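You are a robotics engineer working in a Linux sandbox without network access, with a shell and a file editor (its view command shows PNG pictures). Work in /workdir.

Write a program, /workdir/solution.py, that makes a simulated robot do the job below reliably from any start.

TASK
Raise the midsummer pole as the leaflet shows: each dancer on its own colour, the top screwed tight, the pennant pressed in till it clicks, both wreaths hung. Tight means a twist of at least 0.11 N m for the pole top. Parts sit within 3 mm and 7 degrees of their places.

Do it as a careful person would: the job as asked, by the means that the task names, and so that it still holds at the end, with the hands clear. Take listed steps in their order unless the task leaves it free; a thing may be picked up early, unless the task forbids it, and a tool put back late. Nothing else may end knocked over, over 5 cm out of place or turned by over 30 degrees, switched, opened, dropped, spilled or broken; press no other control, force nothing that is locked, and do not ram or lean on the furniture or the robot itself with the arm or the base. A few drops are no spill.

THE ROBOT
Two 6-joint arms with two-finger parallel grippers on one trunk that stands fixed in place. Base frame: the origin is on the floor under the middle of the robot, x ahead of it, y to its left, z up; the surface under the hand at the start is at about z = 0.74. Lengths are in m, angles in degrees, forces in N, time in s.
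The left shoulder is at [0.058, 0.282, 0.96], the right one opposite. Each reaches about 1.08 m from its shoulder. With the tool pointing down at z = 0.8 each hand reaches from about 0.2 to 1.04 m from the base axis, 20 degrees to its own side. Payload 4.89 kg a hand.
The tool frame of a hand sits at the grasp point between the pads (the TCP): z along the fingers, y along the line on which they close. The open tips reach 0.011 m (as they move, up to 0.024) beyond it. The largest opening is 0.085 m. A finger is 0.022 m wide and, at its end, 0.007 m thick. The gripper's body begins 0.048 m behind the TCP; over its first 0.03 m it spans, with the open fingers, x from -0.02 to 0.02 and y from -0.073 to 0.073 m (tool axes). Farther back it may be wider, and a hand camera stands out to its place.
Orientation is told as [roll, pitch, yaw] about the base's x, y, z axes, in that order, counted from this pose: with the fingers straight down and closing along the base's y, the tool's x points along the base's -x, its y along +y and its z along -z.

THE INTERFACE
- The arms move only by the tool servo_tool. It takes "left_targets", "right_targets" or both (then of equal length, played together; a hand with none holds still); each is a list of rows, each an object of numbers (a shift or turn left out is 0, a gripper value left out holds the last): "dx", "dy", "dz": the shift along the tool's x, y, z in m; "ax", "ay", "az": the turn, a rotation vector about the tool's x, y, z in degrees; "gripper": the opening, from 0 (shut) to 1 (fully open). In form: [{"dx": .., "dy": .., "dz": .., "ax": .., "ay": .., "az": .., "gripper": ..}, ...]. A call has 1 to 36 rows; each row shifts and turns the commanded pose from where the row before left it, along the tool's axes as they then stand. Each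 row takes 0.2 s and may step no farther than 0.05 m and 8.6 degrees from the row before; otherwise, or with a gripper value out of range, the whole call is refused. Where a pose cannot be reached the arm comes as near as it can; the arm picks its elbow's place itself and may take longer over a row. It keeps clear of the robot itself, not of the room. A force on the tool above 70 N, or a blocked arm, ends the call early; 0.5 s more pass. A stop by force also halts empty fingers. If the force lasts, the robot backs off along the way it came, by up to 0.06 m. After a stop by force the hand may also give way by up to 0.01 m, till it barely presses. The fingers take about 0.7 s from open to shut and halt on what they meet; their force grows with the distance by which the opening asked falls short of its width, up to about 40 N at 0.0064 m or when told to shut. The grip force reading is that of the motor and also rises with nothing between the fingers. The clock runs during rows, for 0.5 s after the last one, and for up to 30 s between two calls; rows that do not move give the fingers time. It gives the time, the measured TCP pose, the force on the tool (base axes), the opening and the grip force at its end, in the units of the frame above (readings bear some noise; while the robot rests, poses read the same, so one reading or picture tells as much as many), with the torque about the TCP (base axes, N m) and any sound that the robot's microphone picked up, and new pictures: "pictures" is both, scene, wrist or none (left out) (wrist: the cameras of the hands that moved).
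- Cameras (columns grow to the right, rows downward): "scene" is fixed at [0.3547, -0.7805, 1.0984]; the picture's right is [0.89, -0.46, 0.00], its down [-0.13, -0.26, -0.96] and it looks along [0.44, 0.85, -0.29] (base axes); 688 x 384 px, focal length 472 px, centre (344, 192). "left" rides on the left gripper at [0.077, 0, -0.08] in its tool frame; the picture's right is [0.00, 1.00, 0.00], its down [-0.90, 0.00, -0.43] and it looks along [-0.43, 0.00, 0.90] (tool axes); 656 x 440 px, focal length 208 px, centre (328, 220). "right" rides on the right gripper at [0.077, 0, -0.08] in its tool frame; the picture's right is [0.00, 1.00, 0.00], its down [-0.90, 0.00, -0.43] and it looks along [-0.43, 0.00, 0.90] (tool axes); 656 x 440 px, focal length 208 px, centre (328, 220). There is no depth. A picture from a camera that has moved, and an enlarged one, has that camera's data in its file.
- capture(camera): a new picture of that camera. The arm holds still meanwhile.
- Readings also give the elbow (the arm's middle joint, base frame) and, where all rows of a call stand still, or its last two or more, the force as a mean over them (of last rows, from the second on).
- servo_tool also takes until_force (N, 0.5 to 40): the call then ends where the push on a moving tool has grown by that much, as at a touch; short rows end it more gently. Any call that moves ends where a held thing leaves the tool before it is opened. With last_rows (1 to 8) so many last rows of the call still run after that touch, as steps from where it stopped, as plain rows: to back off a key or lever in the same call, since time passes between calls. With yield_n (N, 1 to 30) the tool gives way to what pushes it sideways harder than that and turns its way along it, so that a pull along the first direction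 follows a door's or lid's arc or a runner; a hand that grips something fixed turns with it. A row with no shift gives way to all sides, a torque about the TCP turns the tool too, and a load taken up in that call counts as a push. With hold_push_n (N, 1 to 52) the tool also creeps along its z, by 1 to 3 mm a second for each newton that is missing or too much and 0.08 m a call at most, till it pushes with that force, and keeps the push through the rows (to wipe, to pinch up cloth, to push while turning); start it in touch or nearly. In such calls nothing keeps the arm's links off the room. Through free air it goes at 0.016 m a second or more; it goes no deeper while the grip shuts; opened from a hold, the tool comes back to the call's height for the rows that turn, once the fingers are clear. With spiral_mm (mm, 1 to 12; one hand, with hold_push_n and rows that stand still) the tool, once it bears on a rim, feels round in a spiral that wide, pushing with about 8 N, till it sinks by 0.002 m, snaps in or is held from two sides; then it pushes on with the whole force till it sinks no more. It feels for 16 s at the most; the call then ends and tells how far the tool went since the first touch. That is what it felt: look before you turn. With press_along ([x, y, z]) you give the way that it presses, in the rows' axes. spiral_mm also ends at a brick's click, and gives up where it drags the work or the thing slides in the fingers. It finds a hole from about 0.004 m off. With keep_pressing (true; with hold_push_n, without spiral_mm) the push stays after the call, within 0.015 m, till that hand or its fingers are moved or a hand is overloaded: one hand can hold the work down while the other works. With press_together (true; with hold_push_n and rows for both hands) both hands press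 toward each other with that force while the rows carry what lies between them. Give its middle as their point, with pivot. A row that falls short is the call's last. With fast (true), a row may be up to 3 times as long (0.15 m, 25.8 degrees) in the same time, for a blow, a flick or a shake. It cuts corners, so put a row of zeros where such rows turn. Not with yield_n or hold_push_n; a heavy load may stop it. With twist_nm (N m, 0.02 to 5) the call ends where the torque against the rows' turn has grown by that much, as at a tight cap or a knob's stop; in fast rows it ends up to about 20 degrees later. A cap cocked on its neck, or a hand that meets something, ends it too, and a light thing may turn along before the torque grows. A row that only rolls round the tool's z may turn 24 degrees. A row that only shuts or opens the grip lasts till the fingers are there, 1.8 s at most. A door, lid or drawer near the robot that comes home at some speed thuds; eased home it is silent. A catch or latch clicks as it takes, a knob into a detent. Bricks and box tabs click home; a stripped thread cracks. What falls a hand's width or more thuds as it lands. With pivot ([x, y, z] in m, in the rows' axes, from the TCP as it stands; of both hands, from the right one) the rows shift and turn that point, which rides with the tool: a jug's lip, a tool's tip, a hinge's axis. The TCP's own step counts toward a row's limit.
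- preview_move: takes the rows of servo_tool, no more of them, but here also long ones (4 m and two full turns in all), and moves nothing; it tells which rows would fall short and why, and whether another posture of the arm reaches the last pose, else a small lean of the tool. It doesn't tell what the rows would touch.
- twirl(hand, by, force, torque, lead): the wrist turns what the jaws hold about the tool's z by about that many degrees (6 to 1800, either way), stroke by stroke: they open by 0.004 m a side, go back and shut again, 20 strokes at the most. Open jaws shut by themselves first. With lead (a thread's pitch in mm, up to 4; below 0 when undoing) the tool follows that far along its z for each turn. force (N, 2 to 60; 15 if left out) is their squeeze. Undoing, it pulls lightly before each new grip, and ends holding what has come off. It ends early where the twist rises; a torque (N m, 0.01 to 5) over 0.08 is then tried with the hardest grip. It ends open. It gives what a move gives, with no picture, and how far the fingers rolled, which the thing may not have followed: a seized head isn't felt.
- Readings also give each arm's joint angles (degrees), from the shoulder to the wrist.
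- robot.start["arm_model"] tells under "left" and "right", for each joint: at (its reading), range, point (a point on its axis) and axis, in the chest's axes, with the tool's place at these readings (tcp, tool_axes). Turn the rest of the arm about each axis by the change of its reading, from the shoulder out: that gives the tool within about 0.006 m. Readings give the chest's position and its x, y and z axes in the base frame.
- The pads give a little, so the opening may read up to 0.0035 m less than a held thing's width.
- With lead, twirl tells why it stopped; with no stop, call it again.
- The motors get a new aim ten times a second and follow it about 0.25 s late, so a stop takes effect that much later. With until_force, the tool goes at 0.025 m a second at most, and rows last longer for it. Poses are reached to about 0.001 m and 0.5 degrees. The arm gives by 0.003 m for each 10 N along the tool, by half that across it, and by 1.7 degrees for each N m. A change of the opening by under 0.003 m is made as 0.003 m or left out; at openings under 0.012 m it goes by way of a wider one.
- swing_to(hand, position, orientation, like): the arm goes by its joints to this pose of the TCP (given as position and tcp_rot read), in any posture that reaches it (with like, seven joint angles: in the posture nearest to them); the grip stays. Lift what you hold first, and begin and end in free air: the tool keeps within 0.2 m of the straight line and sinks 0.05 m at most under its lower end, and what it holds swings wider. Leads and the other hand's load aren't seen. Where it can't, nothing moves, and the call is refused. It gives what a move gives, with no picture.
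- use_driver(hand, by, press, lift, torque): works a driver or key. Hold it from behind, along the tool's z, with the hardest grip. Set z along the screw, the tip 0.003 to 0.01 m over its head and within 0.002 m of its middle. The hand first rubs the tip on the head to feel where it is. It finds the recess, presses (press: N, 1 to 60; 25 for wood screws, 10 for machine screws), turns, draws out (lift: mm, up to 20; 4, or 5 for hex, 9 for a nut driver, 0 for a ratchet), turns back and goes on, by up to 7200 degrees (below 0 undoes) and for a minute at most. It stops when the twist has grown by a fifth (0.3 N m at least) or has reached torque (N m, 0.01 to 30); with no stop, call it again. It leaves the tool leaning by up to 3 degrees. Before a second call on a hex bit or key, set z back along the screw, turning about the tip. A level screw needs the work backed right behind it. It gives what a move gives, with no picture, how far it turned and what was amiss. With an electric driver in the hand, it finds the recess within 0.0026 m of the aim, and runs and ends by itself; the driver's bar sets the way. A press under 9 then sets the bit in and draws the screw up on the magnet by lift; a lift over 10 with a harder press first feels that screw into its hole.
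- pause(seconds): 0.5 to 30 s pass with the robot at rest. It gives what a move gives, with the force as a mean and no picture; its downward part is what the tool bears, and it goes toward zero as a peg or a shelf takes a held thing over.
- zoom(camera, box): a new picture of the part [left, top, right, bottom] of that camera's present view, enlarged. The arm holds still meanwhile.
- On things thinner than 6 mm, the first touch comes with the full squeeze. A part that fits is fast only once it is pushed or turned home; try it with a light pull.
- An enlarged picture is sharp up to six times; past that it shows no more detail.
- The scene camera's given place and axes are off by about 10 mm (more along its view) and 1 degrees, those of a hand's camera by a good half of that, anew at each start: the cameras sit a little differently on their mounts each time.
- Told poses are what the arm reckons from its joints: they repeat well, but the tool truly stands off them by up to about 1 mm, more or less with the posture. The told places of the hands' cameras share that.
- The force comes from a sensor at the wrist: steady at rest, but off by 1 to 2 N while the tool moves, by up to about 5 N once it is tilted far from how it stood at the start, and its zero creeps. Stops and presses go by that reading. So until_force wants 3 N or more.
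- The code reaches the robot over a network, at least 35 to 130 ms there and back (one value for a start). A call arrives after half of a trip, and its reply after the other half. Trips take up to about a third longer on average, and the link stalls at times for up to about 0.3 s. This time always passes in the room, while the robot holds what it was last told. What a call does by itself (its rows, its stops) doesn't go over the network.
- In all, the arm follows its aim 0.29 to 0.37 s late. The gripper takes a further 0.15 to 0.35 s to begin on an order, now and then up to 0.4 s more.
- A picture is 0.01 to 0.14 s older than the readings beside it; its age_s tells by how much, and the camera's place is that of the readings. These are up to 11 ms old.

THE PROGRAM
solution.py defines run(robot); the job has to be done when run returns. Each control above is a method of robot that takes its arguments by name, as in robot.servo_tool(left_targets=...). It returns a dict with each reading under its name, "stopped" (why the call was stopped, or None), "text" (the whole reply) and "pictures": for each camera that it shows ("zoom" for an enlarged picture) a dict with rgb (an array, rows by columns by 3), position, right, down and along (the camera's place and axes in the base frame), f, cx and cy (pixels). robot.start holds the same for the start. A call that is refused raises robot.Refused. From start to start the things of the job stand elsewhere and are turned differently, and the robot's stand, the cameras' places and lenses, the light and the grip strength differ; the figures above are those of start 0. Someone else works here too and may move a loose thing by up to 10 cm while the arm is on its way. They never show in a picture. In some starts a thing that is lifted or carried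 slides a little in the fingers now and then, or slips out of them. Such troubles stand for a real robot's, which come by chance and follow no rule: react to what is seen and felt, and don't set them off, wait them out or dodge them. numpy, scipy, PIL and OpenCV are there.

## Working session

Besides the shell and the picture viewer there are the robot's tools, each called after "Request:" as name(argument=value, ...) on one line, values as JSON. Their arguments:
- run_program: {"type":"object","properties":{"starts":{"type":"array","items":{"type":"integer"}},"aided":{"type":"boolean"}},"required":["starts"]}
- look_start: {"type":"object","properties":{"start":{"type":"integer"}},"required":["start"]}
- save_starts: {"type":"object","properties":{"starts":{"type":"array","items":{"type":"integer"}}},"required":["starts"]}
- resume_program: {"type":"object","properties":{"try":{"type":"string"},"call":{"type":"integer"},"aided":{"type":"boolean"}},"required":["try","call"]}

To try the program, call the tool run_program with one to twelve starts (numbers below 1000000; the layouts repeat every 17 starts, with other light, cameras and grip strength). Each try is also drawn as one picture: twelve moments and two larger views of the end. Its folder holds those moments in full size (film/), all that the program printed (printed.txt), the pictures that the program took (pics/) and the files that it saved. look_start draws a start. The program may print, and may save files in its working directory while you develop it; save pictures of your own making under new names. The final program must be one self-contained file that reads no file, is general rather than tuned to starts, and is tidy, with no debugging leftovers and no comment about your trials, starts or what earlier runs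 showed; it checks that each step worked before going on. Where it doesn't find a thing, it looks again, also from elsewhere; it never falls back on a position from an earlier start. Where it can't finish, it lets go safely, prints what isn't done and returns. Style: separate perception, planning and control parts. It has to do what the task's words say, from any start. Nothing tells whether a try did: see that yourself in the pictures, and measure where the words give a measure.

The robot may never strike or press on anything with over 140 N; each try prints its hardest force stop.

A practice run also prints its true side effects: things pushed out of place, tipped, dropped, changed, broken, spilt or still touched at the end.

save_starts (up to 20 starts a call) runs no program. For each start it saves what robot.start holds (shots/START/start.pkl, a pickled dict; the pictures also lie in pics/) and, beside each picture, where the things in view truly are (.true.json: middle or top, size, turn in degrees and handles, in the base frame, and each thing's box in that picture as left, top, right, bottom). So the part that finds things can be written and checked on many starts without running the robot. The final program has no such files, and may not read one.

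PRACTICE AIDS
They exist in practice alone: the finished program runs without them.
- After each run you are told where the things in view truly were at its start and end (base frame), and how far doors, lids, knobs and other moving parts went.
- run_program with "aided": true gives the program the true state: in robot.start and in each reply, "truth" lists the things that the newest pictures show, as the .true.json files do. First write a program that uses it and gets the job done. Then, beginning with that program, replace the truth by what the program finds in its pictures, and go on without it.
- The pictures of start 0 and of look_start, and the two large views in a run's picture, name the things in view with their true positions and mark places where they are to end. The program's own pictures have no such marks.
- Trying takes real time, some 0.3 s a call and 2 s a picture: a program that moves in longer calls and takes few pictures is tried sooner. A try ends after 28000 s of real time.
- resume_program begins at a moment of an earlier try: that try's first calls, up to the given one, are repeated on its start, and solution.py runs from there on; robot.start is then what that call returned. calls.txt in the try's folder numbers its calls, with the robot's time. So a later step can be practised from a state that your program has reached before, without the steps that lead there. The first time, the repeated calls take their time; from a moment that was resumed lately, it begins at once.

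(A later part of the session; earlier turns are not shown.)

```bash
cd /workdir; cat src/g_job.py
```

```text
# =============================================================================
# THE JOB
# =============================================================================
TABLE_BOX = (138, 15, 518, 270)     # the part of a hand's picture that shows the table from an outlook
OUTLOOKS = [("right", 0.70, -0.33, 0), ("right", 0.70, -0.07, 0), ("left", 0.70, 0.19, 0), ("left", 0.70, 0.47, 0)]
FURTHER_OUTLOOKS = [("right", 0.80, -0.45, 50), ("right", 0.78, 0.08, -50), ("left", 0.78, 0.0, 50),
                    ("left", 0.82, 0.30, 0), ("left", 0.80, 0.62, -50)]
SEEN = 0.6                          # the least merit of a fit that is trusted
SAG = 0.013                         # room under a carried part, in case it slides in the fingers
LEAD, TWIST = 0.00125, 0.2          # the thread's lead, and the twist to which the top is tightened (N m)
RETRIES = [(0, 0), (0, 0), (1, 0), (-1, 0), (0, 1), (0, -1)]     # offsets (mm) for a part that will not go in
LAST_TOUCHES = {"top": "tightening the top", "pennant": "pressing the pennant home"}
MOST_STEPS, MOST_MISHAPS = 90, 12


class Job:
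    """Sees, plans and acts, step by step, and checks each step."""

    def __init__(self, robot):
        readings = dict(robot.start)
        self.robot = robot
        self.hands = {side: Hand(robot, side, readings) for side in SIDES}
        self.eyes = {side: Eye(robot, self.hands[side]) for side in SIDES}
        self.scene = Scene()
        self.site = None            # where the foot is to stand
        self.attempt = None         # the grip that is being tried
        self.origin = None          # the grip by which the held part was taken, and the pose from which
        self.surveys = 0

    # ----- getting about

    def travel(self, hand, goal, scene=None):
        """Takes a hand to a pose through free air, once the other one is out of the way."""
        scene = scene or self.scene
        other = self.hands[other_side(hand.side)]
        for mover, there in ((other, scene.stays[other.side]), (hand, goal)):
            if gap(mover.aim, there)[0] > 0.01 or mover is hand:
                load = None
                if mover.holds:
                    load = apply(mover.held, PARTS[mover.holds].model.cloud[::3])
                    load = np.vstack([load] + [load[::2] - SAG * tool[2, :3] for tool in (mover.aim, there)])
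                legs = scene.room(mover.side).route(mover.aim, there, mover.opening, load)
                if legs is None:
                    raise Mishap(f"the {mover.side} arm finds no free way")
                mover.follow(legs)

    # ----- looking

    def survey(self, outlooks):
        """Pictures of the table from above: enlarged ones, and whole ones."""
        near, wide = [], []
        for side, x, y, yaw in outlooks:
            tool = outlook(self.scene, side, x, y, yaw)
            if tool is not None:
                self.travel(self.hands[side], tool)
                near.append(self.eyes[side].view(TABLE_BOX))
                wide.append(self.eyes[side].view())
        return near, wide

    def calibrate(self, side):
        """Works out a camera's mount by looking at the foot from all sides, well above all that is not yet known."""
        hand, eye, scene = self.hands[side], self.eyes[side], self.scene
        aloft, sightings = scene.copy(), []
        aloft.table += 0.215
        for tool in calibration_poses(aloft, side):
            self.travel(hand, tool, aloft)
            view = eye.view_of("foot", scene.frames["foot"], 0.03)
            found = find(screened([view], scene, "foot"), scene, "foot", around(scene.frames["foot"][:3, 3], 0.09))
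            found = found and fit_part([view], "foot", found.frame, (0.015, 0.015, 0.015, 2, 2, 2), COARSE)
            if found and found.support > 0.4:
                sightings.append((view.tool, inverse(view.camera) @ found.frame))
        mount, foot, miss = calibrate(sightings, scene.frames["foot"]) if len(sightings) > 3 else (None, None, np.inf)
        if miss > 0.002:
            raise Mishap("the pictures of the foot do not agree")
        eye.mount, eye.calibrated = mount, True
        scene.frames["foot"], scene.table = foot, foot[2, 3]

    def take_stock(self):
        """Looks over the table, and finds each thing that is not where it was believed to be."""
        scene = self.scene
        near, wide = self.survey(OUTLOOKS)
        if not all(eye.calibrated for eye in self.eyes.values()):
            scene.frames.clear()
            if self.seek(["leaflet", "foot"], near, wide).count("foot"):
                self.seek(["foot"], *self.survey(FURTHER_OUTLOOKS))
            for side in SIDES:
                if "foot" in scene.frames and not self.eyes[side].calibrated:
                    self.calibrate(side)
            scene.frames.clear()
            for view in near + wide:
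                view.camera, view.tints, view.explained = view.tool @ self.eyes[view.side].mount, None, 0
        else:
            self.forget_moved(near)
        if set(self.seek(SEARCH_ORDER, near, wide)) - set(FIXTURES):
            more_near, more_wide = self.survey(FURTHER_OUTLOOKS)
            missing = set(self.seek(SEARCH_ORDER, near + more_near, wide + more_wide)) - set(FIXTURES)
            if missing:
                raise Mishap("not found: " + ", ".join(sorted(missing)))
        self.surveys += 1

    def forget_moved(self, views):
        scene = self.scene
        if "foot" in scene.frames:
            found = find(screened(views, scene, "foot", *scene.fitted), scene, "foot",
                         around(scene.frames["foot"][:3, 3], 0.2))
            if found:
                scene.move_foot(found.frame)
            for view in views:
                view.tints, view.explained = None, 0
        for name in ORDER:
            if name in scene.frames and looks_gone(views, scene, name):
                scene.forget(name)

    def seek(self, names, near, wide):
        """Finds those of the things whose places are not known; gives the names of those still missing."""
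        scene = self.scene
        for name in names:
            if name not in scene.frames:
                views = screened(wide if name == "leaflet" else near, scene)
                allowed = region((0.6, -0.55), (1.3, 0.85) if name in FIXTURES else (1.1, 0.7))
                found = find(views, scene, name, allowed, fallen=self.surveys > 0)
                if found:
                    scene.frames[name] = found.frame
            if name == "foot" and name in scene.frames:
                self.note_seated([other for other in ORDER if other in names], near)
        left, right = WREATHS
        if left in scene.frames and right in scene.frames and not {left, right} & set(scene.fitted):
            scene.frames[right], scene.frames[left] = sorted((scene.frames[left], scene.frames[right]),
                                                             key=lambda frame: frame[1, 3])
        return [name for name in names if name not in scene.frames]

    def note_seated(self, names, views):
        scene = self.scene
        for name in names:
            found = name not in scene.frames and scene.has_seat(name) and find_seated(views, scene, name)
            if found:
                scene.frames[name] = PARTS[name].squared(found.frame)
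                scene.fitted.append(name)

    def look_at(self, hand, name, spread, frame=None):
        """A close look at a thing that is not in the hand. Gives its Fit, or None if it isn't there."""
        frame = self.scene.frames[name] if frame is None else frame
        view = self.eyes[hand.side].view_of(name, frame)
        spread = KEYED if name == "pole" and frame[2, 2] > 0.9 else spread
        found = fit_part(screened([view], self.scene, name), name, frame, spread, pivot=frame[:3, 3])
        return found if merit_of(found) > SEEN else None

    def look_at_foot(self, hand):
        """Notes how the foot has shifted, if it is in sight."""
        frame = self.scene.frames["foot"]
        views = screened([self.eyes[hand.side].view_of("foot", frame)], self.scene, "foot")
        found = fit_part(views, "foot", frame, ON_LEVEL, COARSE)
        if merit_of(found) > 1.2:
            self.scene.move_foot(found.frame)
        elif hand.aim[2, 2] < -0.7 and resemblance(views, PARTS["foot"].model, frame) < 0.75:
            raise Mishap("the foot is not where it was")

    def look_at_parent(self, hand, name):
        parent = PARTS[name].parent
        if parent == "foot":
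            self.look_at_foot(hand)
        else:
            found = self.look_at(hand, parent, IN_SEAT)
            if found:
                self.scene.frames[parent] = found.frame

    def look_in_hand(self, hand, grip):
        """Notes how the held part sits in the fingers."""
        frame = hand.tool @ hand.held
        view = self.eyes[hand.side].view_of(hand.holds, frame)
        found = pose_in_hand(view, hand.holds, frame, grip.point)
        if found.support > 0.4:
            hand.held = inverse(view.tool) @ found.frame

    # ----- taking and putting

    def grasp(self, hand, name, carry):
        """Shuts the fingers on a thing. Tells False, having touched nothing, if it needs a new plan."""
        scene, grip = self.scene, carry.grip
        planned, back, wide = scene.frames[name], stand_off(name, grip), grip.width + carry.spare
        self.attempt = attempt_of(name, hand.side, grip)
        self.travel(hand, backed(planned @ grip.tool, back))
        hand.open(wide)
        if name == "foot" or name in scene.fitted:
            self.look_at_foot(hand)
        if name != "foot":
            found = self.look_at(hand, name, IN_SEAT if name in scene.fitted else ON_LEVEL)
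            if found:
                scene.frames[name] = found.frame
            elif name not in scene.fitted:
                scene.forget(name)
                raise Mishap(f"the {name} is not where it was")
        if gap(scene.frames[name], planned)[0] > 0.006 or gap(scene.frames[name], planned)[1] > 8:
            return False
        tool = scene.frames[name] @ grip.tool
        hand.move(backed(tool, back))
        self.reach_in(hand, tool, back, wide)
        hand.shut()
        if abs(hand.opening - grip.width) > 0.004:
            raise Mishap(f"the fingers missed the {name}")
        return True

    def reach_in(self, hand, tool, back, wide):
        """Feels the open fingers forward to the pose."""
        hand.way_out = wide, back
        if hand.feel(back * tool[:3, 2], 5):
            short = gap(hand.tool, tool)[0]
            if short > 0.003:
                hand.way_out = wide, back - short
                raise Mishap("the fingers met something on their way")
            hand.move(backed(hand.aim, 0.001), 0.25)

    def lift(self, hand, name, grip):
        frame = self.scene.frames[name]
        hand.holds, hand.held, self.origin = name, inverse(hand.tool) @ frame, (grip, frame)
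        hand.way_out = grip.width + 0.008, stand_off(name, grip)
        self.scene.forget(name)
        if hand.feel(lift_for(name) * Z, 12):
            hand.rest()
            raise Mishap(f"the {name} is stuck")

    def feel_in(self, hand, tool, way, entry):
        """Feels the held part along the way till the tool is at that pose; tells whether it got there."""
        def short():
            return (tool[:3, 3] - hand.tool[:3, 3]) @ way

        name = hand.holds
        hand.trim(shifted(tool, -(entry + 0.003) * way))
        hand.feel((entry + (0.003 if name in WREATHS else 0.007)) * way, 4, 0.002)
        for angle in (4, -8, 12, -16, 8) if name in ("pole", "crossbar") else ():
            if short() > 0.003:
                hand.waggle(way, (hand.tool @ hand.held)[:3, 3], angle)
        if short() > 0.003 and name not in WREATHS:
            hand.spiral(way)
        if short() > 0.003:
            hand.move(shifted(hand.aim, -(entry + 0.014 - short()) * way), 0.25)
        return short() <= 0.003

    def set_down(self, hand, grip, goal):
        """Puts the held part on the table, or into the rack."""
        name, planned = hand.holds, goal @ grip.tool
        part, racked = PARTS[name], name in ("pole", "pennant") and goal[2, 2] > 0.9
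        self.travel(hand, shifted(planned, (0.025 + 0.019 * racked) * Z))
        self.look_in_hand(hand, grip)
        goal = part.nearest(planned @ hand.held, goal)
        if racked:
            if not self.feel_in(hand, goal @ inverse(hand.held), -Z, 0.019):
                raise Mishap(f"the {name} does not go back")
        else:
            hand.move(shifted(goal @ inverse(hand.held), 0.008 * Z))
            hand.feel(-0.014 * Z, 3, 0.002)
        hand.let_go()
        found = self.look_at(hand, name, ON_LEVEL, goal)
        if found is None:
            raise Mishap(f"the {name} did not stay where it was put")
        self.scene.frames[name] = part.squared(found.frame)

    def set_aside(self, name, carry):
        """Moves a part to a handier place on the table."""
        hand = self.hands[carry.side]
        if self.grasp(hand, name, carry):
            self.lift(hand, name, carry.grip)
            self.set_down(hand, carry.grip, carry.goal)

    def slide_foot(self, carry):
        """Drags the foot to its site."""
        hand, scene = self.hands[carry.side], self.scene
        if self.grasp(hand, "pole" if "pole" in scene.fitted else "foot", carry):
            start = scene.frames["foot"]
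            tool = inverse(start) @ shifted(hand.aim, 0.0005 * Z)
            hand.follow([[between(start, carry.goal, share) @ tool for share in np.linspace(0, 1, 9)]], 0.3)
            scene.move_foot(carry.goal)
            hand.let_go()
            self.look_at_foot(hand)

    def seating(self, hand, planned):
        """The tool's pose, near the planned one, at which the held part sits in its place; and the way in."""
        seats, way = self.scene.seats(hand.holds)
        return PARTS[hand.holds].nearest(planned @ hand.held, seats[0]) @ inverse(hand.held), way

    def insert(self, hand, grip, planned):
        """Brings the held part before its place, lines it up by sight, and feels it in."""
        name = hand.holds
        entry, stiff = PARTS[name].entry, PARTS[name].stiff
        tool, way = self.seating(hand, planned)
        self.travel(hand, shifted(tool, -hover_for(name) * way))
        self.look_in_hand(hand, grip)
        self.look_at_foot(hand)
        tool, way = self.seating(hand, planned)
        if gap(tool, planned)[0] > 0.025 or gap(tool, planned)[1] > 15:
            if putting_cost(self.scene.room(hand.side, PARTS[name].parent), name, tool, way,
                            grip._replace(tool=np.eye(4)), hover_for(name)) == np.inf:
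                raise Mishap(f"the {name} cannot be put in as it is held")
        if name == "crossbar":
            aside = -np.sign(tool[0, 1]) * 0.028 * tool[:3, 1]
            hand.move(shifted(tool, aside - (entry + 0.014) * way))
            self.look_at_parent(hand, name)
        for offset in RETRIES:
            hand.move(shifted(self.seating(hand, planned)[0], -(entry + 0.014) * way))
            self.look_in_hand(hand, grip)
            if name != "crossbar":
                self.look_at_parent(hand, name)
            tool, way = self.seating(hand, planned)
            across = axes_from(way, tool[:3, 1] if abs(tool[:3, 1] @ way) < 0.7 else tool[:3, 0])
            if self.feel_in(hand, shifted(tool, across[:, :2] @ offset * MM - stiff * way), way, entry - stiff):
                return
        raise Mishap(f"the {name} does not go in")

    def press_home(self, hand, most):
        """Pushes down on the pennant till it clicks, or with that force; tells whether it clicked."""
        start, unloaded = hand.aim, hand.read("wrist_force")[2]
        for depth in np.arange(0.002, 0.021, 0.002):
            hand.play([shifted(start, -depth * Z)] * 2)
            clicked = hand.heard("snap", "click")
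            if clicked or hand.read("wrist_force")[2] - unloaded > most:
                break
        hand.move(pose(hand.tool[:3, 3], hand.aim[:3, :3]), 0.25)
        return clicked

    def fit_in(self, name, carry):
        """Takes a part to its place, and checks that it sits there."""
        hand, part, grip, scene = self.hands[carry.side], PARTS[name], carry.grip, self.scene
        if not self.grasp(hand, name, carry):
            return
        self.lift(hand, name, grip)
        self.insert(hand, grip, carry.goal @ grip.tool)
        clicked = name == "pennant" and self.press_home(hand, 30)
        if name in WREATHS:
            hand.move(shifted(hand.aim, -0.0025 * Z), 0.25)
        frame = hand.tool @ hand.held
        hand.let_go()
        if part.parent == "foot":
            self.look_at_foot(hand)
        seat = part.nearest(frame, scene.seats(name)[0][0])
        seat = shifted(seat, -0.003 * Z * (name in WREATHS))
        found = self.look_at(hand, name, ANYHOW if name in WREATHS else IN_SEAT, seat)
        if found is None:
            raise Mishap(f"the {name} is not in its place")
        scene.frames[name] = part.squared(found.frame)
        if gap(found.frame, seat)[0] < 0.006:
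            scene.fitted.append(name)
            scene.finished |= {name} if clicked else set()

    def press_pennant(self):
        """Presses the pennant home with the shut fingers."""
        scene = self.scene
        knob = apply(scene.frames["pennant"], (0, 0, PENNANT_HEIGHT))
        side, tool = best_press(scene, knob + (tip_reach(0) + 0.02) * Z)
        hand = self.hands[side]
        self.travel(hand, shifted(tool, 0.03 * Z))
        found = self.look_at(hand, "top", IN_SEAT)
        if found is None:
            raise Mishap("the top is not on the pole")
        hand.shut()
        hand.trim(pose(apply(found.frame, (0, 0, TOP_HEIGHT - SOCKET + PENNANT_HEIGHT + tip_reach(0) + 0.01)),
                       tool[:3, :3]))
        hand.way_out = 0.0, 0.04
        if not hand.feel(-0.014 * Z, 4, 0.002):
            raise Mishap("the pennant is not in the top")
        self.press_home(hand, 34)
        hand.let_go()
        scene.finished.add("pennant")

    # ----- screwing

    def nip_up(self, hand, axis, idle):
        """Turns the top on in small steps; tells whether it has then been twisted tight."""
        twists = []
        while len(twists) < 8 and hand.roll < 165:
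            hand.roll_by(5, 2.5)
            twists.append(hand.read("moment") @ axis - idle)
            if len(twists) > 1 and min(twists[-2:]) > TWIST:
                return True
        return len(twists) > 5 and np.mean(twists[-4:]) > 0.75 * TWIST

    def screw_down(self, hand, place, axis, wide):
        """Turns the top, stroke by stroke, till it is tight."""
        angle = 0.0
        for _ in range(8):
            idle, first = hand.read("moment") @ axis, hand.roll
            hand.shut()
            if abs(hand.opening - SCREW_GRIP.width) > 0.004:
                raise Mishap("the fingers missed the top")
            seated = hand.roll_by(150 - hand.roll, 10, hold_push_n=3, twist_nm=0.06)
            tight = seated and self.nip_up(hand, axis, idle)
            angle += hand.roll - first
            hand.open(wide)
            if tight:
                return
            hand.roll_by(-160 - hand.roll, 22)
            hand.trim(pose(place - min(THREAD_START, LEAD * angle / 360) * axis, axes_from(-axis, hand.aim[:3, 1])))
        raise Mishap("the top does not get tight")

    def tighten(self):
        """Screws the top down with one hand while the other holds the pole."""
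        scene = self.scene
        hold = best_screwing(scene)
        if hold is None:
            raise Mishap("the hands cannot reach the pole and its top")
        holder, hand = self.hands[hold.side], self.hands[other_side(hold.side)]
        if not self.grasp(holder, "pole", hold):
            return
        scene.stays[holder.side] = holder.aim
        back, wide = stand_off("top", SCREW_GRIP), SCREW_GRIP.width + 0.008
        self.travel(hand, rolled(hand.side, backed(scene.frames["top"] @ SCREW_GRIP.tool, back), -160))
        hand.open(wide)
        found = self.look_at(hand, "top", IN_SEAT)
        if found is None:
            raise Mishap("the top is not on the pole")
        place, axis = apply(found.frame, SCREW_GRIP.tool[:3, 3]), scene.frames["pole"][:3, 2]
        tool = pose(place, axes_from(-axis, hand.aim[:3, 1]))
        hand.trim(backed(tool, back))
        self.reach_in(hand, tool, back, wide)
        self.screw_down(hand, place, axis, wide)
        hand.let_go()
        holder.let_go()
        scene.stays[hand.side] = hand.aim
        self.travel(holder, parked(holder.side))
        scene.stays = {side: parked(side) for side in SIDES}
        self.look_at_foot(hand)
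        self.look_at_parent(hand, "left wreath")
        found = self.look_at(hand, "top", IN_SEAT, shifted(scene.frames["top"], -THREAD_START * axis))
        if found is None:
            raise Mishap("the top is not on the pole")
        scene.frames["top"] = PARTS["top"].squared(found.frame)
        scene.finished.add("top")

    # ----- the order of things

    def bring_foot(self):
        """Does one thing toward having the foot where both hands reach it; tells False if nothing is left to do."""
        scene = self.scene
        if self.site is not None:
            distance, angle = gap(scene.frames["foot"], self.site)
            if distance < 0.015 and angle < 10:
                return False
        site, blockers = plan_site(scene)
        carry = site is not None and (carry_aside(scene, blockers[0], site[:3, 3]) if blockers
                                      else best_slide(scene, site))
        self.site = site if carry else scene.frames["foot"]
        if carry and blockers:
            self.set_aside(blockers[0], carry)
        elif carry:
            self.slide_foot(carry)
        return True

    def advance(self):
        """Does the next step of the leaflet, or what must be done to make it possible."""
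        scene = self.scene
        if self.bring_foot():
            return
        if "top" in scene.fitted and "top" not in scene.finished:
            return self.tighten()
        if "pennant" in scene.fitted and "pennant" not in scene.finished:
            return self.press_pennant()
        waiting = [name for name in ORDER if name not in scene.fitted]
        dancers = [name for name in waiting if name in DANCERS]
        early = dancers or ([name for name in waiting if name != "pennant"] if waiting[0] == "pole" else waiting[:1])
        carries = {name: carry_home(scene, name, limit=7) for name in early}
        for name in early:
            aside = not carries[name] and carry_aside(scene, name)
            if aside:
                return self.set_aside(name, aside)
        options = [(carries.get(name) or carry_home(scene, name, limit=16), name) for name in dancers or waiting[:1]]
        carry, name = min(options, key=lambda option: option[0].cost if option[0] else np.inf)
        if carry is None:
            raise Mishap(f"no hand can bring the {name} to its place")
        self.fit_in(name, carry)

    def left_to_do(self):
        return (["fitting the " + name for name in ORDER if name not in self.scene.fitted]
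                + [work for name, work in LAST_TOUCHES.items() if name not in self.scene.finished])

    def empty_hands(self):
        """Puts back what is held, and takes the fingers off everything."""
        scene = self.scene
        for hand in sorted(self.hands.values(), key=lambda hand: hand.aim[2, 2]):
            if hand.holds and self.origin:
                (grip, frame), self.origin = self.origin, None
                self.set_down(hand, grip, frame)
            if hand.holds:
                self.travel(hand, free_release(scene, hand.side, hand.holds, hand.aim, hand.held))
                hand.feel(-0.04 * Z, 3)
            if hand.way_out:
                hand.let_go()
        for side, hand in self.hands.items():
            if gap(scene.stays[side], parked(side))[0] > 0.01:
                scene.stays[other_side(side)] = self.hands[other_side(side)].aim
                self.travel(hand, parked(side))
                break
        scene.stays = {side: parked(side) for side in SIDES}

    def carry_out(self):
        """Works through the leaflet. After a mishap, and at the end, it looks everything over anew."""
        mishaps, in_doubt, just_looked = 0, True, False
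        for _ in range(MOST_STEPS):
            try:
                if mishaps >= MOST_MISHAPS or just_looked and not self.left_to_do():
                    self.empty_hands()
                    self.travel(self.hands["left"], parked("left"))
                    break
                just_looked = in_doubt or not self.left_to_do()
                if just_looked:
                    self.empty_hands()
                    self.take_stock()
                    in_doubt = False
                else:
                    self.advance()
            except (Mishap, self.robot.Refused) as mishap:
                print("Mishap:", mishap)
                self.scene.failures.append(self.attempt)
                mishaps, in_doubt, just_looked, self.attempt = mishaps + 1, True, False, None
                if mishaps > MOST_MISHAPS + 3:
                    break
        print("Not done: " + ", ".join(self.left_to_do()) if self.left_to_do() else "The pole stands.")


def run(robot):
    Job(robot).carry_out()
```

```bash
cd /workdir; cat src/a_geometry.py src/b_mesh.py src/c_parts.py
```

```text
"""Raises the midsummer pole: dancers, pole, crossbar, top, pennant, wreaths."""
import functools
import itertools
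from collections import namedtuple

import cv2
import numpy as np
from scipy.optimize import least_squares
from scipy.spatial import cKDTree
from scipy.spatial.transform import Rotation

# =============================================================================
# GEOMETRY: poses are 4 x 4 matrices, lengths in m, angles in degrees
# =============================================================================
MM = 0.001
X, Y, Z = np.eye(3)
DOWN = np.diag([-1.0, 1.0, -1.0])       # tool axes at roll = pitch = yaw = 0


def norm(v):
    return float(np.linalg.norm(v))


def unit(v):
    return np.asarray(v, float) / max(norm(v), 1e-12)


def wrap(angle, period=360.0):
    return (angle + period / 2) % period - period / 2


def heading(v):
    return float(np.degrees(np.arctan2(v[1], v[0])))


def level(angle):
    """The level unit vector with that heading."""
    return np.array([np.cos(np.radians(angle)), np.sin(np.radians(angle)), 0.0])


def angle_between(a, b):
    return float(np.degrees(np.arccos(np.clip(unit(a) @ unit(b), -1, 1))))


def turn(axis, angle=1.0):
    """Rotation matrix of the rotation vector axis * angle."""
    return cv2.Rodrigues(np.asarray(axis, float) * np.radians(angle))[0]


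def turn_vector(rot):
    return np.degrees(Rotation.from_matrix(rot).as_rotvec())


def turn_onto(a, b):
    """The least rotation that takes direction a to direction b."""
    return turn(unit(np.cross(a, b)), angle_between(a, b))


def pose(place=(0, 0, 0), rot=None):
    out = np.eye(4)
    out[:3, 3] = place
    if rot is not None:
        out[:3, :3] = rot
    return out


def inverse(frame):
    return pose(-frame[:3, :3].T @ frame[:3, 3], frame[:3, :3].T)


def apply(frame, points):
    return np.asarray(points, float) @ frame[:3, :3].T + frame[:3, 3]


def shifted(frame, shift):
    """The pose moved by a shift given in base axes."""
    return pose(frame[:3, 3] + shift, frame[:3, :3])


def backed(tool, distance):
    """The pose moved back along its own z."""
    return shifted(tool, -distance * tool[:3, 2])


def turned(frame, rot, centre):
    """The pose turned about a point; rot and centre are in base axes."""
    return pose(centre + rot @ (frame[:3, 3] - centre), rot @ frame[:3, :3])


def gap(a, b):
    """Distance and angle between two poses."""
    return norm(a[:3, 3] - b[:3, 3]), norm(turn_vector(a[:3, :3].T @ b[:3, :3]))


def between(a, b, share):
    """The pose that lies that share of the straight way from a to b."""
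    rot = a[:3, :3] @ turn(turn_vector(a[:3, :3].T @ b[:3, :3]), share)
    return pose(a[:3, 3] + share * (b[:3, 3] - a[:3, 3]), rot)


def axes_from(z, y):
    """Right-handed axes with this z, and a y as near to the given one as may be."""
    z = unit(z)
    x = unit(np.cross(y, z))
    return np.column_stack([x, np.cross(z, x), z])


def tool_axes(yaw, lean=0.0):
    """Tool pointing down, leaning away from its camera's side by lean."""
    return turn(Z, yaw) @ turn(Y, -lean) @ DOWN


# =============================================================================
# MODELS: the parts as coloured triangle meshes (drawn in mm)
# =============================================================================
PAINTS = ("green", "leaf", "wood", "brass", "dark", "skin", "red", "blue", "yellow", "purple", "white",
          "brown", "slate", "hidden")
PAINT = {name: index for index, name in enumerate(PAINTS)}


def skin_over(rings, paints, closed=True):
    """Triangles between successive rings of points; one paint for each band."""
    rings = np.asarray(rings, float)
    count = rings.shape[1]
    here = np.arange(count if closed else count - 1)
    ahead = (here + 1) % count
    faces, colours = [], []
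    for band in range(len(rings) - 1):
        low, high = band * count, (band + 1) * count
        faces += [np.c_[low + here, low + ahead, high + ahead], np.c_[low + here, high + ahead, high + here]]
        colours += [PAINT[paints if isinstance(paints, str) else paints[band]]] * (2 * len(here))
    return rings.reshape(-1, 3), np.vstack(faces), np.array(colours)


def lathe(profile, paints, sides=24):
    """Solid of revolution about z; the profile lists (radius, height) from below."""
    angles = np.arange(sides) * 2 * np.pi / sides
    return skin_over([np.c_[r * np.cos(angles), r * np.sin(angles), np.full(sides, z)] for r, z in profile], paints)


def block(profile, paints):
    """Solid of rectangular section; the profile lists (half length, half width, height)."""
    return skin_over([[(a, b, z), (-a, b, z), (-a, -b, z), (a, -b, z)] for a, b, z in profile], paints)


def box(half_length, half_width, low, high, paint):
    return block([(0, 0, low), (half_length, half_width, low), (half_length, half_width, high), (0, 0, high)], paint)


def torus(radius, tube, paint, sides=24, facets=8):
    angles = np.arange(facets + 1) * 2 * np.pi / facets
    return lathe(zip(radius + tube * np.cos(angles), tube * np.sin(angles)), paint, sides)


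def garland(start, end, tube, turns):
    """Two cords wound about z, from one (radius, height) to another."""
    rings = []
    for t in np.linspace(0, 1, 12 * turns + 1):
        radius, height = np.array(start) * (1 - t) + np.array(end) * t
        out = level(360 * turns * t)
        along = unit(np.cross(Z, out) * 2 * np.pi * radius * turns + Z * (end[1] - start[1]))
        across = np.cross(along, out)
        rings.append([radius * out + Z * height + tube * way for way in (0.8 * out, across, -0.8 * out, -across)])
    return [placed(skin_over(rings, "leaf"), rot=turn(Z, side)) for side in (0, 180)]


def placed(piece, place=(0, 0, 0), rot=None):
    return apply(pose(place, rot), piece[0]), piece[1], piece[2]


class Model:
    """A mesh with its edges, and points spread over its surface."""

    def __init__(self, *pieces):
        points, faces, paints = [], [], []
        for piece_points, piece_faces, piece_paints in pieces:
            _, first, same = np.unique(np.round(piece_points, 5) + 0.0, axis=0, return_index=True, return_inverse=True)
            order = np.argsort(first)
            merged = np.argsort(order)[same.ravel()][piece_faces]
            whole = (merged != np.roll(merged, 1, axis=1)).all(axis=1)
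            faces.append(merged[whole] + sum(map(len, points)))
            paints.append(piece_paints[whole])
            points.append(piece_points[first[order]] * MM)
        self.points, self.faces, self.paints = np.vstack(points), np.vstack(faces), np.concatenate(paints)
        corners = self.points[self.faces]
        normals = np.cross(corners[:, 1] - corners[:, 0], corners[:, 2] - corners[:, 0])
        self.areas = np.linalg.norm(normals, axis=1) / 2
        self.normals = normals / np.maximum(2 * self.areas, 1e-15)[:, None]
        self.middles = corners.mean(axis=1)
        self.centre = (self.points.min(axis=0) + self.points.max(axis=0)) / 2
        self.radius = np.linalg.norm(self.points - self.centre, axis=1).max()
        sharing = {}
        for index, face in enumerate(self.faces):
            for a, b in zip(face, np.roll(face, 1)):
                sharing.setdefault((min(a, b), max(a, b)), []).append(index)
        self.edges = np.array(list(sharing))
        self.edge_faces = np.array([(pair[0], pair[-1]) for pair in sharing.values()])
        self.spots, self.spot_faces = self.spread(700)
        self.cloud = self.spread(int(np.clip(self.areas.sum() / 0.0035 ** 2, 100, 1500)))[0]
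        self.grain = 0.35 * np.sqrt(self.areas.sum() / len(self.cloud))

    def spread(self, count):
        """Points spread evenly over the surface, and the faces they lie on."""
        steps = (np.arange(count) + 0.5) / count
        faces = np.searchsorted(np.cumsum(self.areas) / self.areas.sum(), steps)
        u, v = np.sqrt((np.arange(count) * 0.754877) % 1), (np.arange(count) * 0.569840) % 1
        weights = np.c_[1 - u, u * (1 - v), u * v]
        return np.einsum("nk,nkd->nd", weights, self.points[self.faces[faces]]), faces


COLOURS = ("purple", "red", "blue", "yellow", "white")      # in their order round the foot
PEG_RING, PEG_ANGLES, FOOT_TOP, PEG_TOP = 0.053, (18, 90, 162, 234, 306), 0.022, 0.032
TENON, SHOULDER, STUD_TOP = 0.0175, 0.1675, 0.1915          # heights on the pole
BAR_THICK, PIN_START, PIN_END = 0.012, 0.065, 0.0847
HOOK = 0.0723                                               # from the crossbar's middle to a hung eyelet's
TOP_HEIGHT, SOCKET, PENNANT_HEIGHT = 0.0546, 0.015, 0.063
THREAD_START = 0.0037                                       # how far the top stands over its seat before it is turned
EYE = 0.0353                                                # from a wreath's middle to its eyelet's


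def foot_model():
    pieces = [lathe([(0, 0), (75, 0), (75, 19.8), (72.8, 22), (0, 22)], "green", 48),
              block([(8.1, 5.1, 22.05), (0, 0, 22.05)], "dark")]
    for colour, angle in zip(COLOURS, PEG_ANGLES):
        place = PEG_RING / MM * level(angle)
        pieces.append(placed(lathe([(15.05, 22.1), (0, 22.1)], colour, 32), place))
        pieces.append(placed(lathe([(4.2, 22), (4.2, 31), (3, 32.2), (0, 32.2)], "hidden", 8), place))
    return Model(*pieces)


def dancer_model(colour):
    profile = [(0, 0), (11.4, 0), (11.38, 17.2), (11.15, 20), (9.7, 29.9), (5.6, 34.8), (8.4, 38.3), (8.88, 46),
               (4, 52.1), (0, 52.1)]
    return Model(lathe(profile, [colour, colour, "dark", colour, colour] + ["skin"] * 4),
                 placed(torus(7.9, 1.32, "leaf", 16, 6), (0, 0, 48.6)))


def pole_model():
    return Model(block([(0, 0, 0), (7, 4, 0), (7.8, 4.8, 1), (7.8, 4.8, 17.5)], "wood"),
                 lathe([(0, 17.5), (10.5, 17.5), (9.5, 167.5), (0, 167.5)], "wood"),
                 box(6.4, 3.8, 167.5, 177.5, "wood"),
                 lathe([(2.95, 177.5), (2.95, 190.2), (1.9, 191.6), (0, 191.6)], "brass", 12),
                 *garland((9.9, 20.7), (9.55, 163.1), 2.05, 4))


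def crossbar_model():
    pin = lathe([(2.85, 65), (2.85, 78), (4, 82.4), (2.5, 84.7), (0, 84.7)], "brass", 12)
    wood = block([(0, 0, 0), (6.85, 4.3, 0), (63.9, 9, 0), (64.9, 10, 1), (64.9, 10, 11), (63.9, 9, 12),
                  (6.85, 4.3, 12), (0, 0, 12)], ["dark"] + ["green"] * 5 + ["dark"])
    return Model(wood, placed(pin, (0, 0, 6), turn(Y, 90)), placed(pin, (0, 0, 6), turn(Y, -90)))


def top_model():
    profile = [(0, 0), (3, 0), (13, 0), (13, 19.7), (8.6, 26.1), (8.6, 42.7), (10.4, 44.7), (10.4, 53.1), (8.9, 54.6),
               (3.2, 54.6), (0, 54.6)]
    return Model(lathe(profile, ["dark"] + ["wood"] * 4 + ["brass"] * 4 + ["dark"]),
                 *garland((9.2, 25.7), (9, 40.7), 1.75, 1))


def cloth(corners, paint):
    """A flat piece, 3 mm thick, in the x-z plane."""
    middle = np.mean(corners, axis=0)
    rings = [[(x, y, z) for x, z in ring] for ring, y in
             (([middle] * 3, 1.5), (corners, 1.5), (corners, -1.5), ([middle] * 3, -1.5))]
    return skin_over(rings, paint)


def pennant_model():
    return Model(lathe([(0, 0), (3.1, 0), (3.1, 55.8), (4.15, 59.6), (2.4, 63), (0, 63)], "white", 12),
                 cloth([(3, 29), (52, 43.3), (3, 43.3)], "yellow"), cloth([(3, 43.3), (52, 43.3), (3, 55.8)], "blue"))


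def wreath_model():
    """The ring lies in the x-z plane; the eyelet is up, and its bore runs along x."""
    eyelet = lathe([(6.6, -4), (8.2, -4), (8.2, 4), (6.6, 4), (6.6, -4)], "brass", 20)
    pieces = [placed(torus(23.05, 5, "leaf", 16, 8), rot=turn(X, 90)), placed(eyelet, (0, 0, EYE / MM), turn(Y, 90))]
    for index, side in itertools.product(range(8), (90, -90)):
        flower = lathe([(0, 4.1), (3.7, 5.1), (0, 6.1)], "white" if index % 2 else "yellow", 8)
        pieces.append(placed(flower, turn(Y, 45 * index) @ (23.05 * Z), turn(X, side)))
    return Model(*pieces)


def rack_model():
    return Model(box(64, 22, 0, 24, "brown"))


def stand_model():
    pin = lathe([(3, 50), (3, 65), (4, 68), (0, 70)], "brass", 8)
    return Model(box(30, 22, 0, 10, "brown"), box(8, 8, 10, 107, "brown"), box(50, 8, 107, 119, "brown"),
                 placed(pin, (0, 0, 113), turn(Y, 90)), placed(pin, (0, 0, 113), turn(Y, -90)))


def feeder_model():
    return Model(box(60, 54, 0, 74, "slate"), placed(box(38, 57, 74.5, 75.5, "white"), (0, -28, 0)))


def leaflet_model():
    """The leaning sheet with its large green figures; y points away from the reader."""
    pieces = [placed(box(210, 150, -2, 0, "white"), (0, 150, 0))]
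    for x, y, wide, high in ((139, 68, 40, 40), (-160, 194, 36, 21), (20, 33, 30, 16)):
        points, faces, paints = lathe([(1, 0.2), (0, 0.2)], "green")
        pieces.append((points * (wide, high, 1) + (x, y, 0), faces, paints))
    return Model(*[placed(piece, rot=turn(X, 63)) for piece in pieces])


def tip_reach(width):
    """How far the finger tips stand out beyond the TCP at that opening."""
    return np.sqrt(0.057 ** 2 - (width / 2 - 0.005) ** 2) - 0.0325


def fingers_model(width):
    """What the hand puts in its own camera's way (tool frame)."""
    half, tip = width / 2 / MM, tip_reach(width) / MM
    pieces = [box(20, 45, -110, -47, "hidden")]
    for side in (1, -1):
        pieces.append(placed(box(11, 6.5, tip - 37, tip, "hidden"), (0, side * (half + 6.5), 0)))
        pieces.append(placed(box(16, 17, -90, tip - 35, "hidden"), (0, side * (half + 17), 0)))
    return Model(*pieces)
```

```bash
cd /workdir; cat src/c2_table.py src/d2_sight.py
```

```text
# =============================================================================
# THE PARTS: how each lies about, how it may be held, and where it belongs
# =============================================================================
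Grip = namedtuple("Grip", "tool width cost point")      # tool pose and point of touch, both in the part's frame
TIP_GAP = 0.0015                                        # between a finger's corner and what lies under it


def grips_at(point, closing, approach, width, depth, cost, aside=0.0):
    """The two grips, camera to either side, whose tips reach depth beyond the point."""
    place = point + approach * (depth - tip_reach(width)) + aside * np.cross(closing, approach)
    return [Grip(pose(place, axes_from(approach, way * closing)), width, cost, point) for way in (1, -1)]


def flat_grips(point, closing, down, width, floor, tilts, cost=0.0):
    """Grips, tilted about the closing line, on a part whose point lies only floor above the ground."""
    grips = []
    for tilt in tilts:
        aside, slant = np.clip(0.00025 * tilt, -0.005, 0.005), np.radians(abs(tilt))
        depth = (floor - TIP_GAP - (0.011 - abs(aside)) * np.sin(slant)) / np.cos(slant)
        grips += grips_at(point, closing, turn(closing, tilt) @ down, width, depth, cost + abs(tilt) / 10, aside)
    return grips


def round_grips(width, ways, count=12, first=0.0):
    """Grips from all round on a turned part; ways lists (tilt from its axis, height, depth, cost)."""
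    grips = []
    for (tilt, height, depth, cost), index in itertools.product(ways, range(count)):
        closing = level(first + 360 * index / count)
        both = grips_at(height * Z, closing, turn(closing, tilt) @ -Z, width, depth, cost)
        grips += both if tilt else both[:1]
    return grips


def end_grips(length):
    """Grips by both ends on a turned part that lies on its side."""
    return flat_grips(length / 2 * Z, Z, turn(Y, -3) @ X, length, 0.0105, (0, 15, -15, 30, -30, 45, -45), 2)


def resting(model, rot=np.eye(3), lift=0.0):
    """The model, so turned, with its middle over the origin and its lowest point at lift."""
    middle = rot @ model.centre
    return pose((-middle[0], -middle[1], lift - (model.points @ rot[2]).min()), rot)


def spins(count):
    return [pose(rot=turn(Z, 360 * index / count)) for index in range(count)]


class Part:
    """What is known of a thing beforehand."""

    def __init__(self, model, key):
        self.model = model
        self.key = key                  # the paint by which it is sought
        self.laid = [resting(model)]    # how it is laid out for the job
        self.fallen = []                # how else it may come to lie
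        self.grips = []                 # by which it can be fitted
        self.spare_grips = []           # by which it can only be moved about
        self.twins = spins(1)           # the turns that leave it the same
        self.looks = spins(1)           # those of them that change its pattern
        self.parent, self.seat = None, None
        self.entry = 0.0                # the length of the straight move into its seat
        self.stiff = 0.0                # how much of that, at the end, takes force

    @property
    def round(self):
        return len(self.twins) > 4

    def lying(self, slope, angles=(0,)):
        return [resting(self.model, turn(Y, slope) @ turn(Z, angle)) for angle in angles]

    def squared(self, frame):
        """A round part's pose, spun so that its y is level; it is that to which its grips refer."""
        if not self.round:
            return frame
        return pose(frame[:3, 3], axes_from(frame[:3, 2], Y if abs(frame[2, 2]) > 0.9 else np.cross(Z, frame[:3, 2])))

    def nearest(self, frame, goal):
        """Of the poses that are the same as goal for this part, the one that is turned least from frame."""
        if self.round:
            return pose(goal[:3, 3], turn_onto(frame[:3, 2], goal[:3, 2]) @ frame[:3, :3])
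        return min((goal @ twin for twin in self.twins), key=lambda same: gap(frame, same)[1])


def foot_part():
    part = Part(foot_model(), "purple")
    pegs = [PEG_RING * level(angle) + (FOOT_TOP + 0.006) * Z for angle in PEG_ANGLES]
    for a, b in zip(pegs, pegs[1:] + pegs[:1]):
        part.grips += flat_grips((a + b) / 2, unit(b - a), -Z, 0.0701, 0.006, (0, 10, -10, 20, -20))
    return part


def dancer_part(colour, angle):
    part = Part(dancer_model(colour), "skin" if colour == "white" else colour)
    part.fallen, part.twins = part.lying(92), spins(12)
    part.grips = round_grips(0.0228, ((0, 0.017, 0.0094, 0), (15, 0.017, 0.008, 0.7), (30, 0.017, 0.007, 1.5),
                                      (45, 0.013, 0.003, 3)))
    part.spare_grips = end_grips(0.052) + round_grips(0.0228, ((70, 0.016, 0.005, 2), (90, 0.016, 0.009, 1)))
    part.spare_grips += round_grips(0.0228, ((38, 0.02, 0.008, 3), (46, 0.022, 0.008, 3.5), (55, 0.022, 0.008, 4)), 24)
    part.parent, part.seat, part.entry = "foot", pose(PEG_RING * level(angle) + FOOT_TOP * Z), PEG_TOP - FOOT_TOP
    return part


def pole_part():
    part = Part(pole_model(), "brass")
    part.laid, part.fallen, part.twins = [resting(part.model, lift=0.0065)], part.lying(90, (0, 45, 90, 135)), spins(2)
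    part.grips = round_grips(0.0204, ((0, 0.143, 0.0174, 0), (20, 0.143, 0.012, 1.5), (45, 0.135, 0.0015, 4),
                                      (70, 0.135, 0.005, 4), (90, 0.135, 0.008, 4)), 16, 11.25)
    part.parent, part.seat, part.entry = "foot", pose((FOOT_TOP - TENON) * Z), TENON
    return part


def crossbar_part():
    part = Part(crossbar_model(), "brass")
    part.twins, tilts = spins(2), (0, 15, -15, 30, -30)
    part.grips = flat_grips(0.006 * Z, Y, -Z, 0.0199, 0.0055, tilts)
    for along in (0.03, -0.03, 0.05, -0.05):
        part.spare_grips += flat_grips(0.006 * Z + along * X, Y, -Z, 0.0199, 0.0055, tilts, 40 * abs(along))
    part.parent, part.seat, part.entry = "pole", pose(SHOULDER * Z), STUD_TOP - SHOULDER
    return part


def top_part():
    part = Part(top_model(), "brass")
    part.laid, part.fallen = part.lying(94, (0, 60, 120)), [resting(part.model)]
    part.twins, part.looks = spins(12), spins(6)[:3]
    part.grips = round_grips(0.0259, ((0, 0.012, 0.0074, 0), (20, 0.012, 0.006, 1), (48, 0.012, 0.0035, 2),
                                      (66, 0.013, 0.006, 2), (86, 0.014, 0.009, 2)))
    part.spare_grips = end_grips(TOP_HEIGHT) + round_grips(0.0259, ((106, 0.013, 0.006, 2), (126, 0.012, 0.004, 3)))
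    height = SHOULDER + BAR_THICK + THREAD_START
    part.parent, part.seat, part.entry = "pole", pose(height * Z), STUD_TOP - height
    return part


def pennant_part():
    part = Part(pennant_model(), "blue")
    part.laid = [resting(part.model, turn(Y, 2.1), 0.0059)]
    part.grips = flat_grips(0.04 * Z, Y, -Z, 0.006, 0.0185, (0, 15, -15))
    part.parent, part.seat, part.entry = "top", pose((TOP_HEIGHT - SOCKET) * Z), SOCKET
    part.stiff = 0.006
    return part


def wreath_part():
    part = Part(wreath_model(), "yellow")
    part.laid, part.twins = [resting(part.model, turn(X, 86), -0.0015)], spins(2)
    for bore in (X, -X):
        down, middle = turn(bore, -4) @ np.cross(Z, bore), np.zeros(3)
        part.grips += flat_grips(middle, bore, down, 0.056, 0.006, (0, -10, -20))
        for angle in (0, 22.5, -22.5, 45, -45):
            part.spare_grips += flat_grips(middle, turn(down, angle) @ bore, down, 0.056, 0.006,
                                           (0, 10, -10, 20, -20), abs(angle) / 45)
        for angle in range(45, 316, 45):
            out = turn(down, angle) @ np.cross(bore, down)
            part.spare_grips += flat_grips(0.0212 * out, out, down, 0.0135, 0.006, (0, 15, -15, 28, -28), 2)
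    part.parent, part.seat = "crossbar", pose((HOOK, 0, BAR_THICK / 2 - 0.0007 - EYE))
    part.entry = PIN_END - HOOK + 0.004
    return part


FIXTURES = {"leaflet": Part(leaflet_model(), "green"), "rack": Part(rack_model(), "brown"),
            "stand": Part(stand_model(), "brown"), "feeder": Part(feeder_model(), "slate")}
DANCERS = {colour + " dancer": dancer_part(colour, angle) for colour, angle in zip(COLOURS, PEG_ANGLES)}
WREATHS = dict.fromkeys(("left wreath", "right wreath"), wreath_part())
PARTS = {**FIXTURES, "foot": foot_part(), **DANCERS, "pole": pole_part(), "crossbar": crossbar_part(),
         "top": top_part(), "pennant": pennant_part(), **WREATHS}
ORDER = [name for name, part in PARTS.items() if part.parent]
POLE_HOLDS = round_grips(0.0204, ((70, 0.115, 0.0124, 0), (58, 0.112, 0.0124, 1)), 16, 11.25)
SCREW_GRIP = PARTS["top"].grips[0]


# =============================================================================
# PERCEPTION: the hand cameras' mounts, and where the things are
# =============================================================================
CAMERA = pose((0.0765, 0, -0.08), axes_from((-0.4292, 0, 0.9032), (-0.9032, 0, -0.4292)))   # as built, tool frame
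SEARCH_ORDER = [*FIXTURES, "foot", *list(DANCERS)[:-1], "crossbar", *WREATHS, "pole", "pennant", "top", "white dancer"]
COARSE, FINE = (0.012, 0.006, 0.003, 0.0015, 0.0008, 0.0005), (0.003, 0.0015, 0.0008, 0.0005)

# How far a pose may be off: three shifts and three turns.
ON_LEVEL = (0.005, 0.005, 0.0001, 0.2, 0.2, 6)      # lying on the table (base axes)
KEYED = (0.002, 0.002, 0.0001, 0.7, 0.7, 0.02)      # standing in a square hole (base axes)
IN_SEAT = (0.002, 0.002, 0.0001, 0.7, 0.7, 2)       # fitted (base axes)
ANYHOW = (0.006, 0.006, 0.006, 8, 8, 8)
FIRM = (0.0015, 0.001, 0.0003, 1, 0.3, 3)           # held as it was taken (tool axes)
SLID = (0.006, 0.001, 0.006, 1, 12, 1)              # moved between the pads (tool axes)


def merit_of(found):
    return np.nan_to_num(found.score) + found.support


def screened(views, scene, *left_out):
    """The views, told which of the known things may stand in the way."""
    for view in views:
        view.screens = view.in_hand + scene.others(*left_out)
    return views


def fit_part(views, name, frame, spread, reaches=COARSE[1:], axes=np.eye(3), pivot=None):
    """Fits a part's pose; a round one keeps its spin, whichever way its pattern faces."""
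    part = PARTS[name]
    spin = 40.0 * (len(part.looks) > 1)
    found = max((fit(views, part.model, frame @ look, spread, reaches, axes, pivot, spin) for look in part.looks),
                key=merit_of)
    found.frame = part.nearest(frame, found.frame)
    return found


def region(low, high):
    return lambda points: ((points[:, :2] > low) & (points[:, :2] < high)).all(axis=1)


def around(place, distance):
    return region(place[:2] - distance, place[:2] + distance)


def find(views, scene, name, allowed, fallen=False):
    """Seeks a thing that lies about, within the allowed region. Gives its Fit, or None."""
    part, large = PARTS[name], name in FIXTURES
    rests = [shifted(rest, scene.table * Z) for rest in part.laid + part.fallen * fallen]
    entries = search(views, part.model, rests, part.key, allowed, 0.007 if large else 0.003)
    if large and name != "rack":
        return Fit(entries[0][1], 1.0, entries[0][0]) if entries and entries[0][0] > 0.35 else None
    fits = [fit_part(views, name, frame, ON_LEVEL, COARSE[1:4]) for score, frame in entries[:5] if score > 0.25]
    best = max(fits, key=merit_of, default=None)
    if best is None or merit_of(best) < 0.7:
        return None
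    if name == "pole" and best.frame[2, 2] > 0.9 and "rack" in scene.frames:
        place = np.r_[apply(best.frame, part.model.centre)[:2], rests[0][2, 3]]
        best = fit_part(views, name, pose(place, scene.frames["rack"][:3, :3]), KEYED, COARSE[1:4])
    best.frame = part.squared(best.frame)
    return best


def find_seated(views, scene, name):
    """The part's Fit if the views show it in its place, else None."""
    seat = scene.seats(name)[0][0]
    if not resemblance(screened(views, scene, name), PARTS[name].model, seat) > 0.25:
        return None
    found = fit_part(views, name, seat, KEYED if name == "pole" else IN_SEAT)
    return found if found.score > 0.6 and found.support > 0.4 and gap(found.frame, seat)[0] < 0.005 else None


def looks_gone(views, scene, name):
    """Whether the views show plainly that a thing is not where it is believed to be."""
    part = PARTS[name]
    views = screened(views, scene, name)
    if not resemblance(views, part.model, scene.frames[name]) < 0.4:
        return False
    found = fit_part(views, name, scene.frames[name], ON_LEVEL, COARSE[1:4])
    return merit_of(found) < 0.55 or gap(found.frame, scene.frames[name])[0] > 0.006


def calibrate(sightings, foot):
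    """A camera's mount and the foot's pose, from pairs of a tool pose and the foot's pose as that camera saw it.

    Also gives the largest miss that is left."""
    def solved(x):
        return CAMERA @ pose(x[:3] * MM, turn(x[3:6])), pose(foot[:3, 3] + x[6:9] * MM, turn(Z, x[9]) @ foot[:3, :3])

    def misses(x):
        mount, frame = solved(x)
        errors = [inverse(frame) @ tool @ mount @ seen for tool, seen in sightings]
        return np.array([np.r_[apply(error, FOOT_TOP * Z) - FOOT_TOP * Z, turn_vector(error[:3, :3])]
                         for error in errors])

    def weighed(x):
        return np.r_[(misses(x) / np.repeat([0.0004, 0.15], 3)).ravel(), x[:6] / np.repeat([8, 0.8], 3), x[8] / 3]

    x = least_squares(weighed, np.zeros(10), loss="soft_l1").x
    return (*solved(x), np.linalg.norm(misses(x)[:, :3], axis=1).max())


def pose_in_hand(view, name, frame, touch):
    """Fits a held part, which may have slid or swung about the point where the pads touch it."""
    axes, pivot = view.tool[:3, :3], apply(frame, touch)
    view.gloom, view.screens = 2.0, view.in_hand[:1]
    firm = fit_part([view], name, frame, FIRM[:5] + (0.1 if name == "pole" else FIRM[5],), FINE, axes, pivot)
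    if firm.support > 0.8:
        return firm
    slides = [(0, 0), *itertools.product((0, -0.007, 0.007), (-0.004, 0.004, 0.011, 0.018)), (0.014, 0), (-0.014, 0)]
    swings = {"pole": (0, 5, -5, 12, -12), "pennant": (0,)}.get(name, (0, 14, -14))
    rough = [fit([view], PARTS[name].model, shifted(turned(firm.frame, turn(axes[:, 1], swing), pivot), axes @ (x, 0, z)),
                 SLID, (0.005, 0.003, 0.0015), axes, pivot) for (x, z), swing in itertools.product(slides, swings)]
    rough = sorted(rough, key=lambda found: -found.support)[:5]
    slid = max((fit_part([view], name, found.frame, SLID, FINE, axes, pivot) for found in rough),
               key=lambda found: found.support)
    return slid if slid.support > firm.support + 0.08 else firm


class Eye:
    """A hand's camera."""

    def __init__(self, robot, hand):
        self.robot, self.hand = robot, hand
        self.mount, self.calibrated = CAMERA, False
        self.table_colour = None
        self.lens = View(robot.start["pictures"][hand.side], CAMERA, (1, 1, 1))

    def view(self, box=None):
        """A new picture: the whole, or the box (left, top, right, bottom) of it enlarged."""
        if box is None:
            picture = self.robot.capture(camera=self.hand.side)["pictures"][self.hand.side]
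        else:
            picture = self.robot.zoom(camera=self.hand.side, box=[float(side) for side in box])["pictures"]["zoom"]
        if self.table_colour is None:
            self.table_colour = np.median(np.asarray(picture["rgb"])[100:380, 130:530, :3].reshape(-1, 3), axis=0)
        view = View(picture, self.hand.tool @ self.mount, self.table_colour)
        view.side, view.tool = self.hand.side, self.hand.tool
        view.in_hand = [(fingers_model(self.hand.opening), view.tool)]
        if self.hand.holds:
            view.in_hand.append((PARTS[self.hand.holds].model, view.tool @ self.hand.held))
        return view

    def view_of(self, name, frame, margin=0.012):
        """A new picture, enlarged round a thing."""
        self.lens.camera = self.hand.tool @ self.mount
        pixels, depths = self.lens.project(apply(frame, PARTS[name].model.points))
        pad, size = margin * self.lens.f / max(depths.mean(), 0.05), self.lens.size
        low, high = np.clip([pixels.min(axis=0) - pad, pixels.max(axis=0) + pad], 0, size)
        half = size / 2 * max(((high - low) / size).max(), 1 / 6)
        middle = np.clip((low + high) / 2, half, size - half)
        view = self.view(None if half[0] > 0.47 * size[0] else np.r_[middle - half, middle + half])
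        view.gloom = 0.0 if name == "foot" else 0.6
        return view
```

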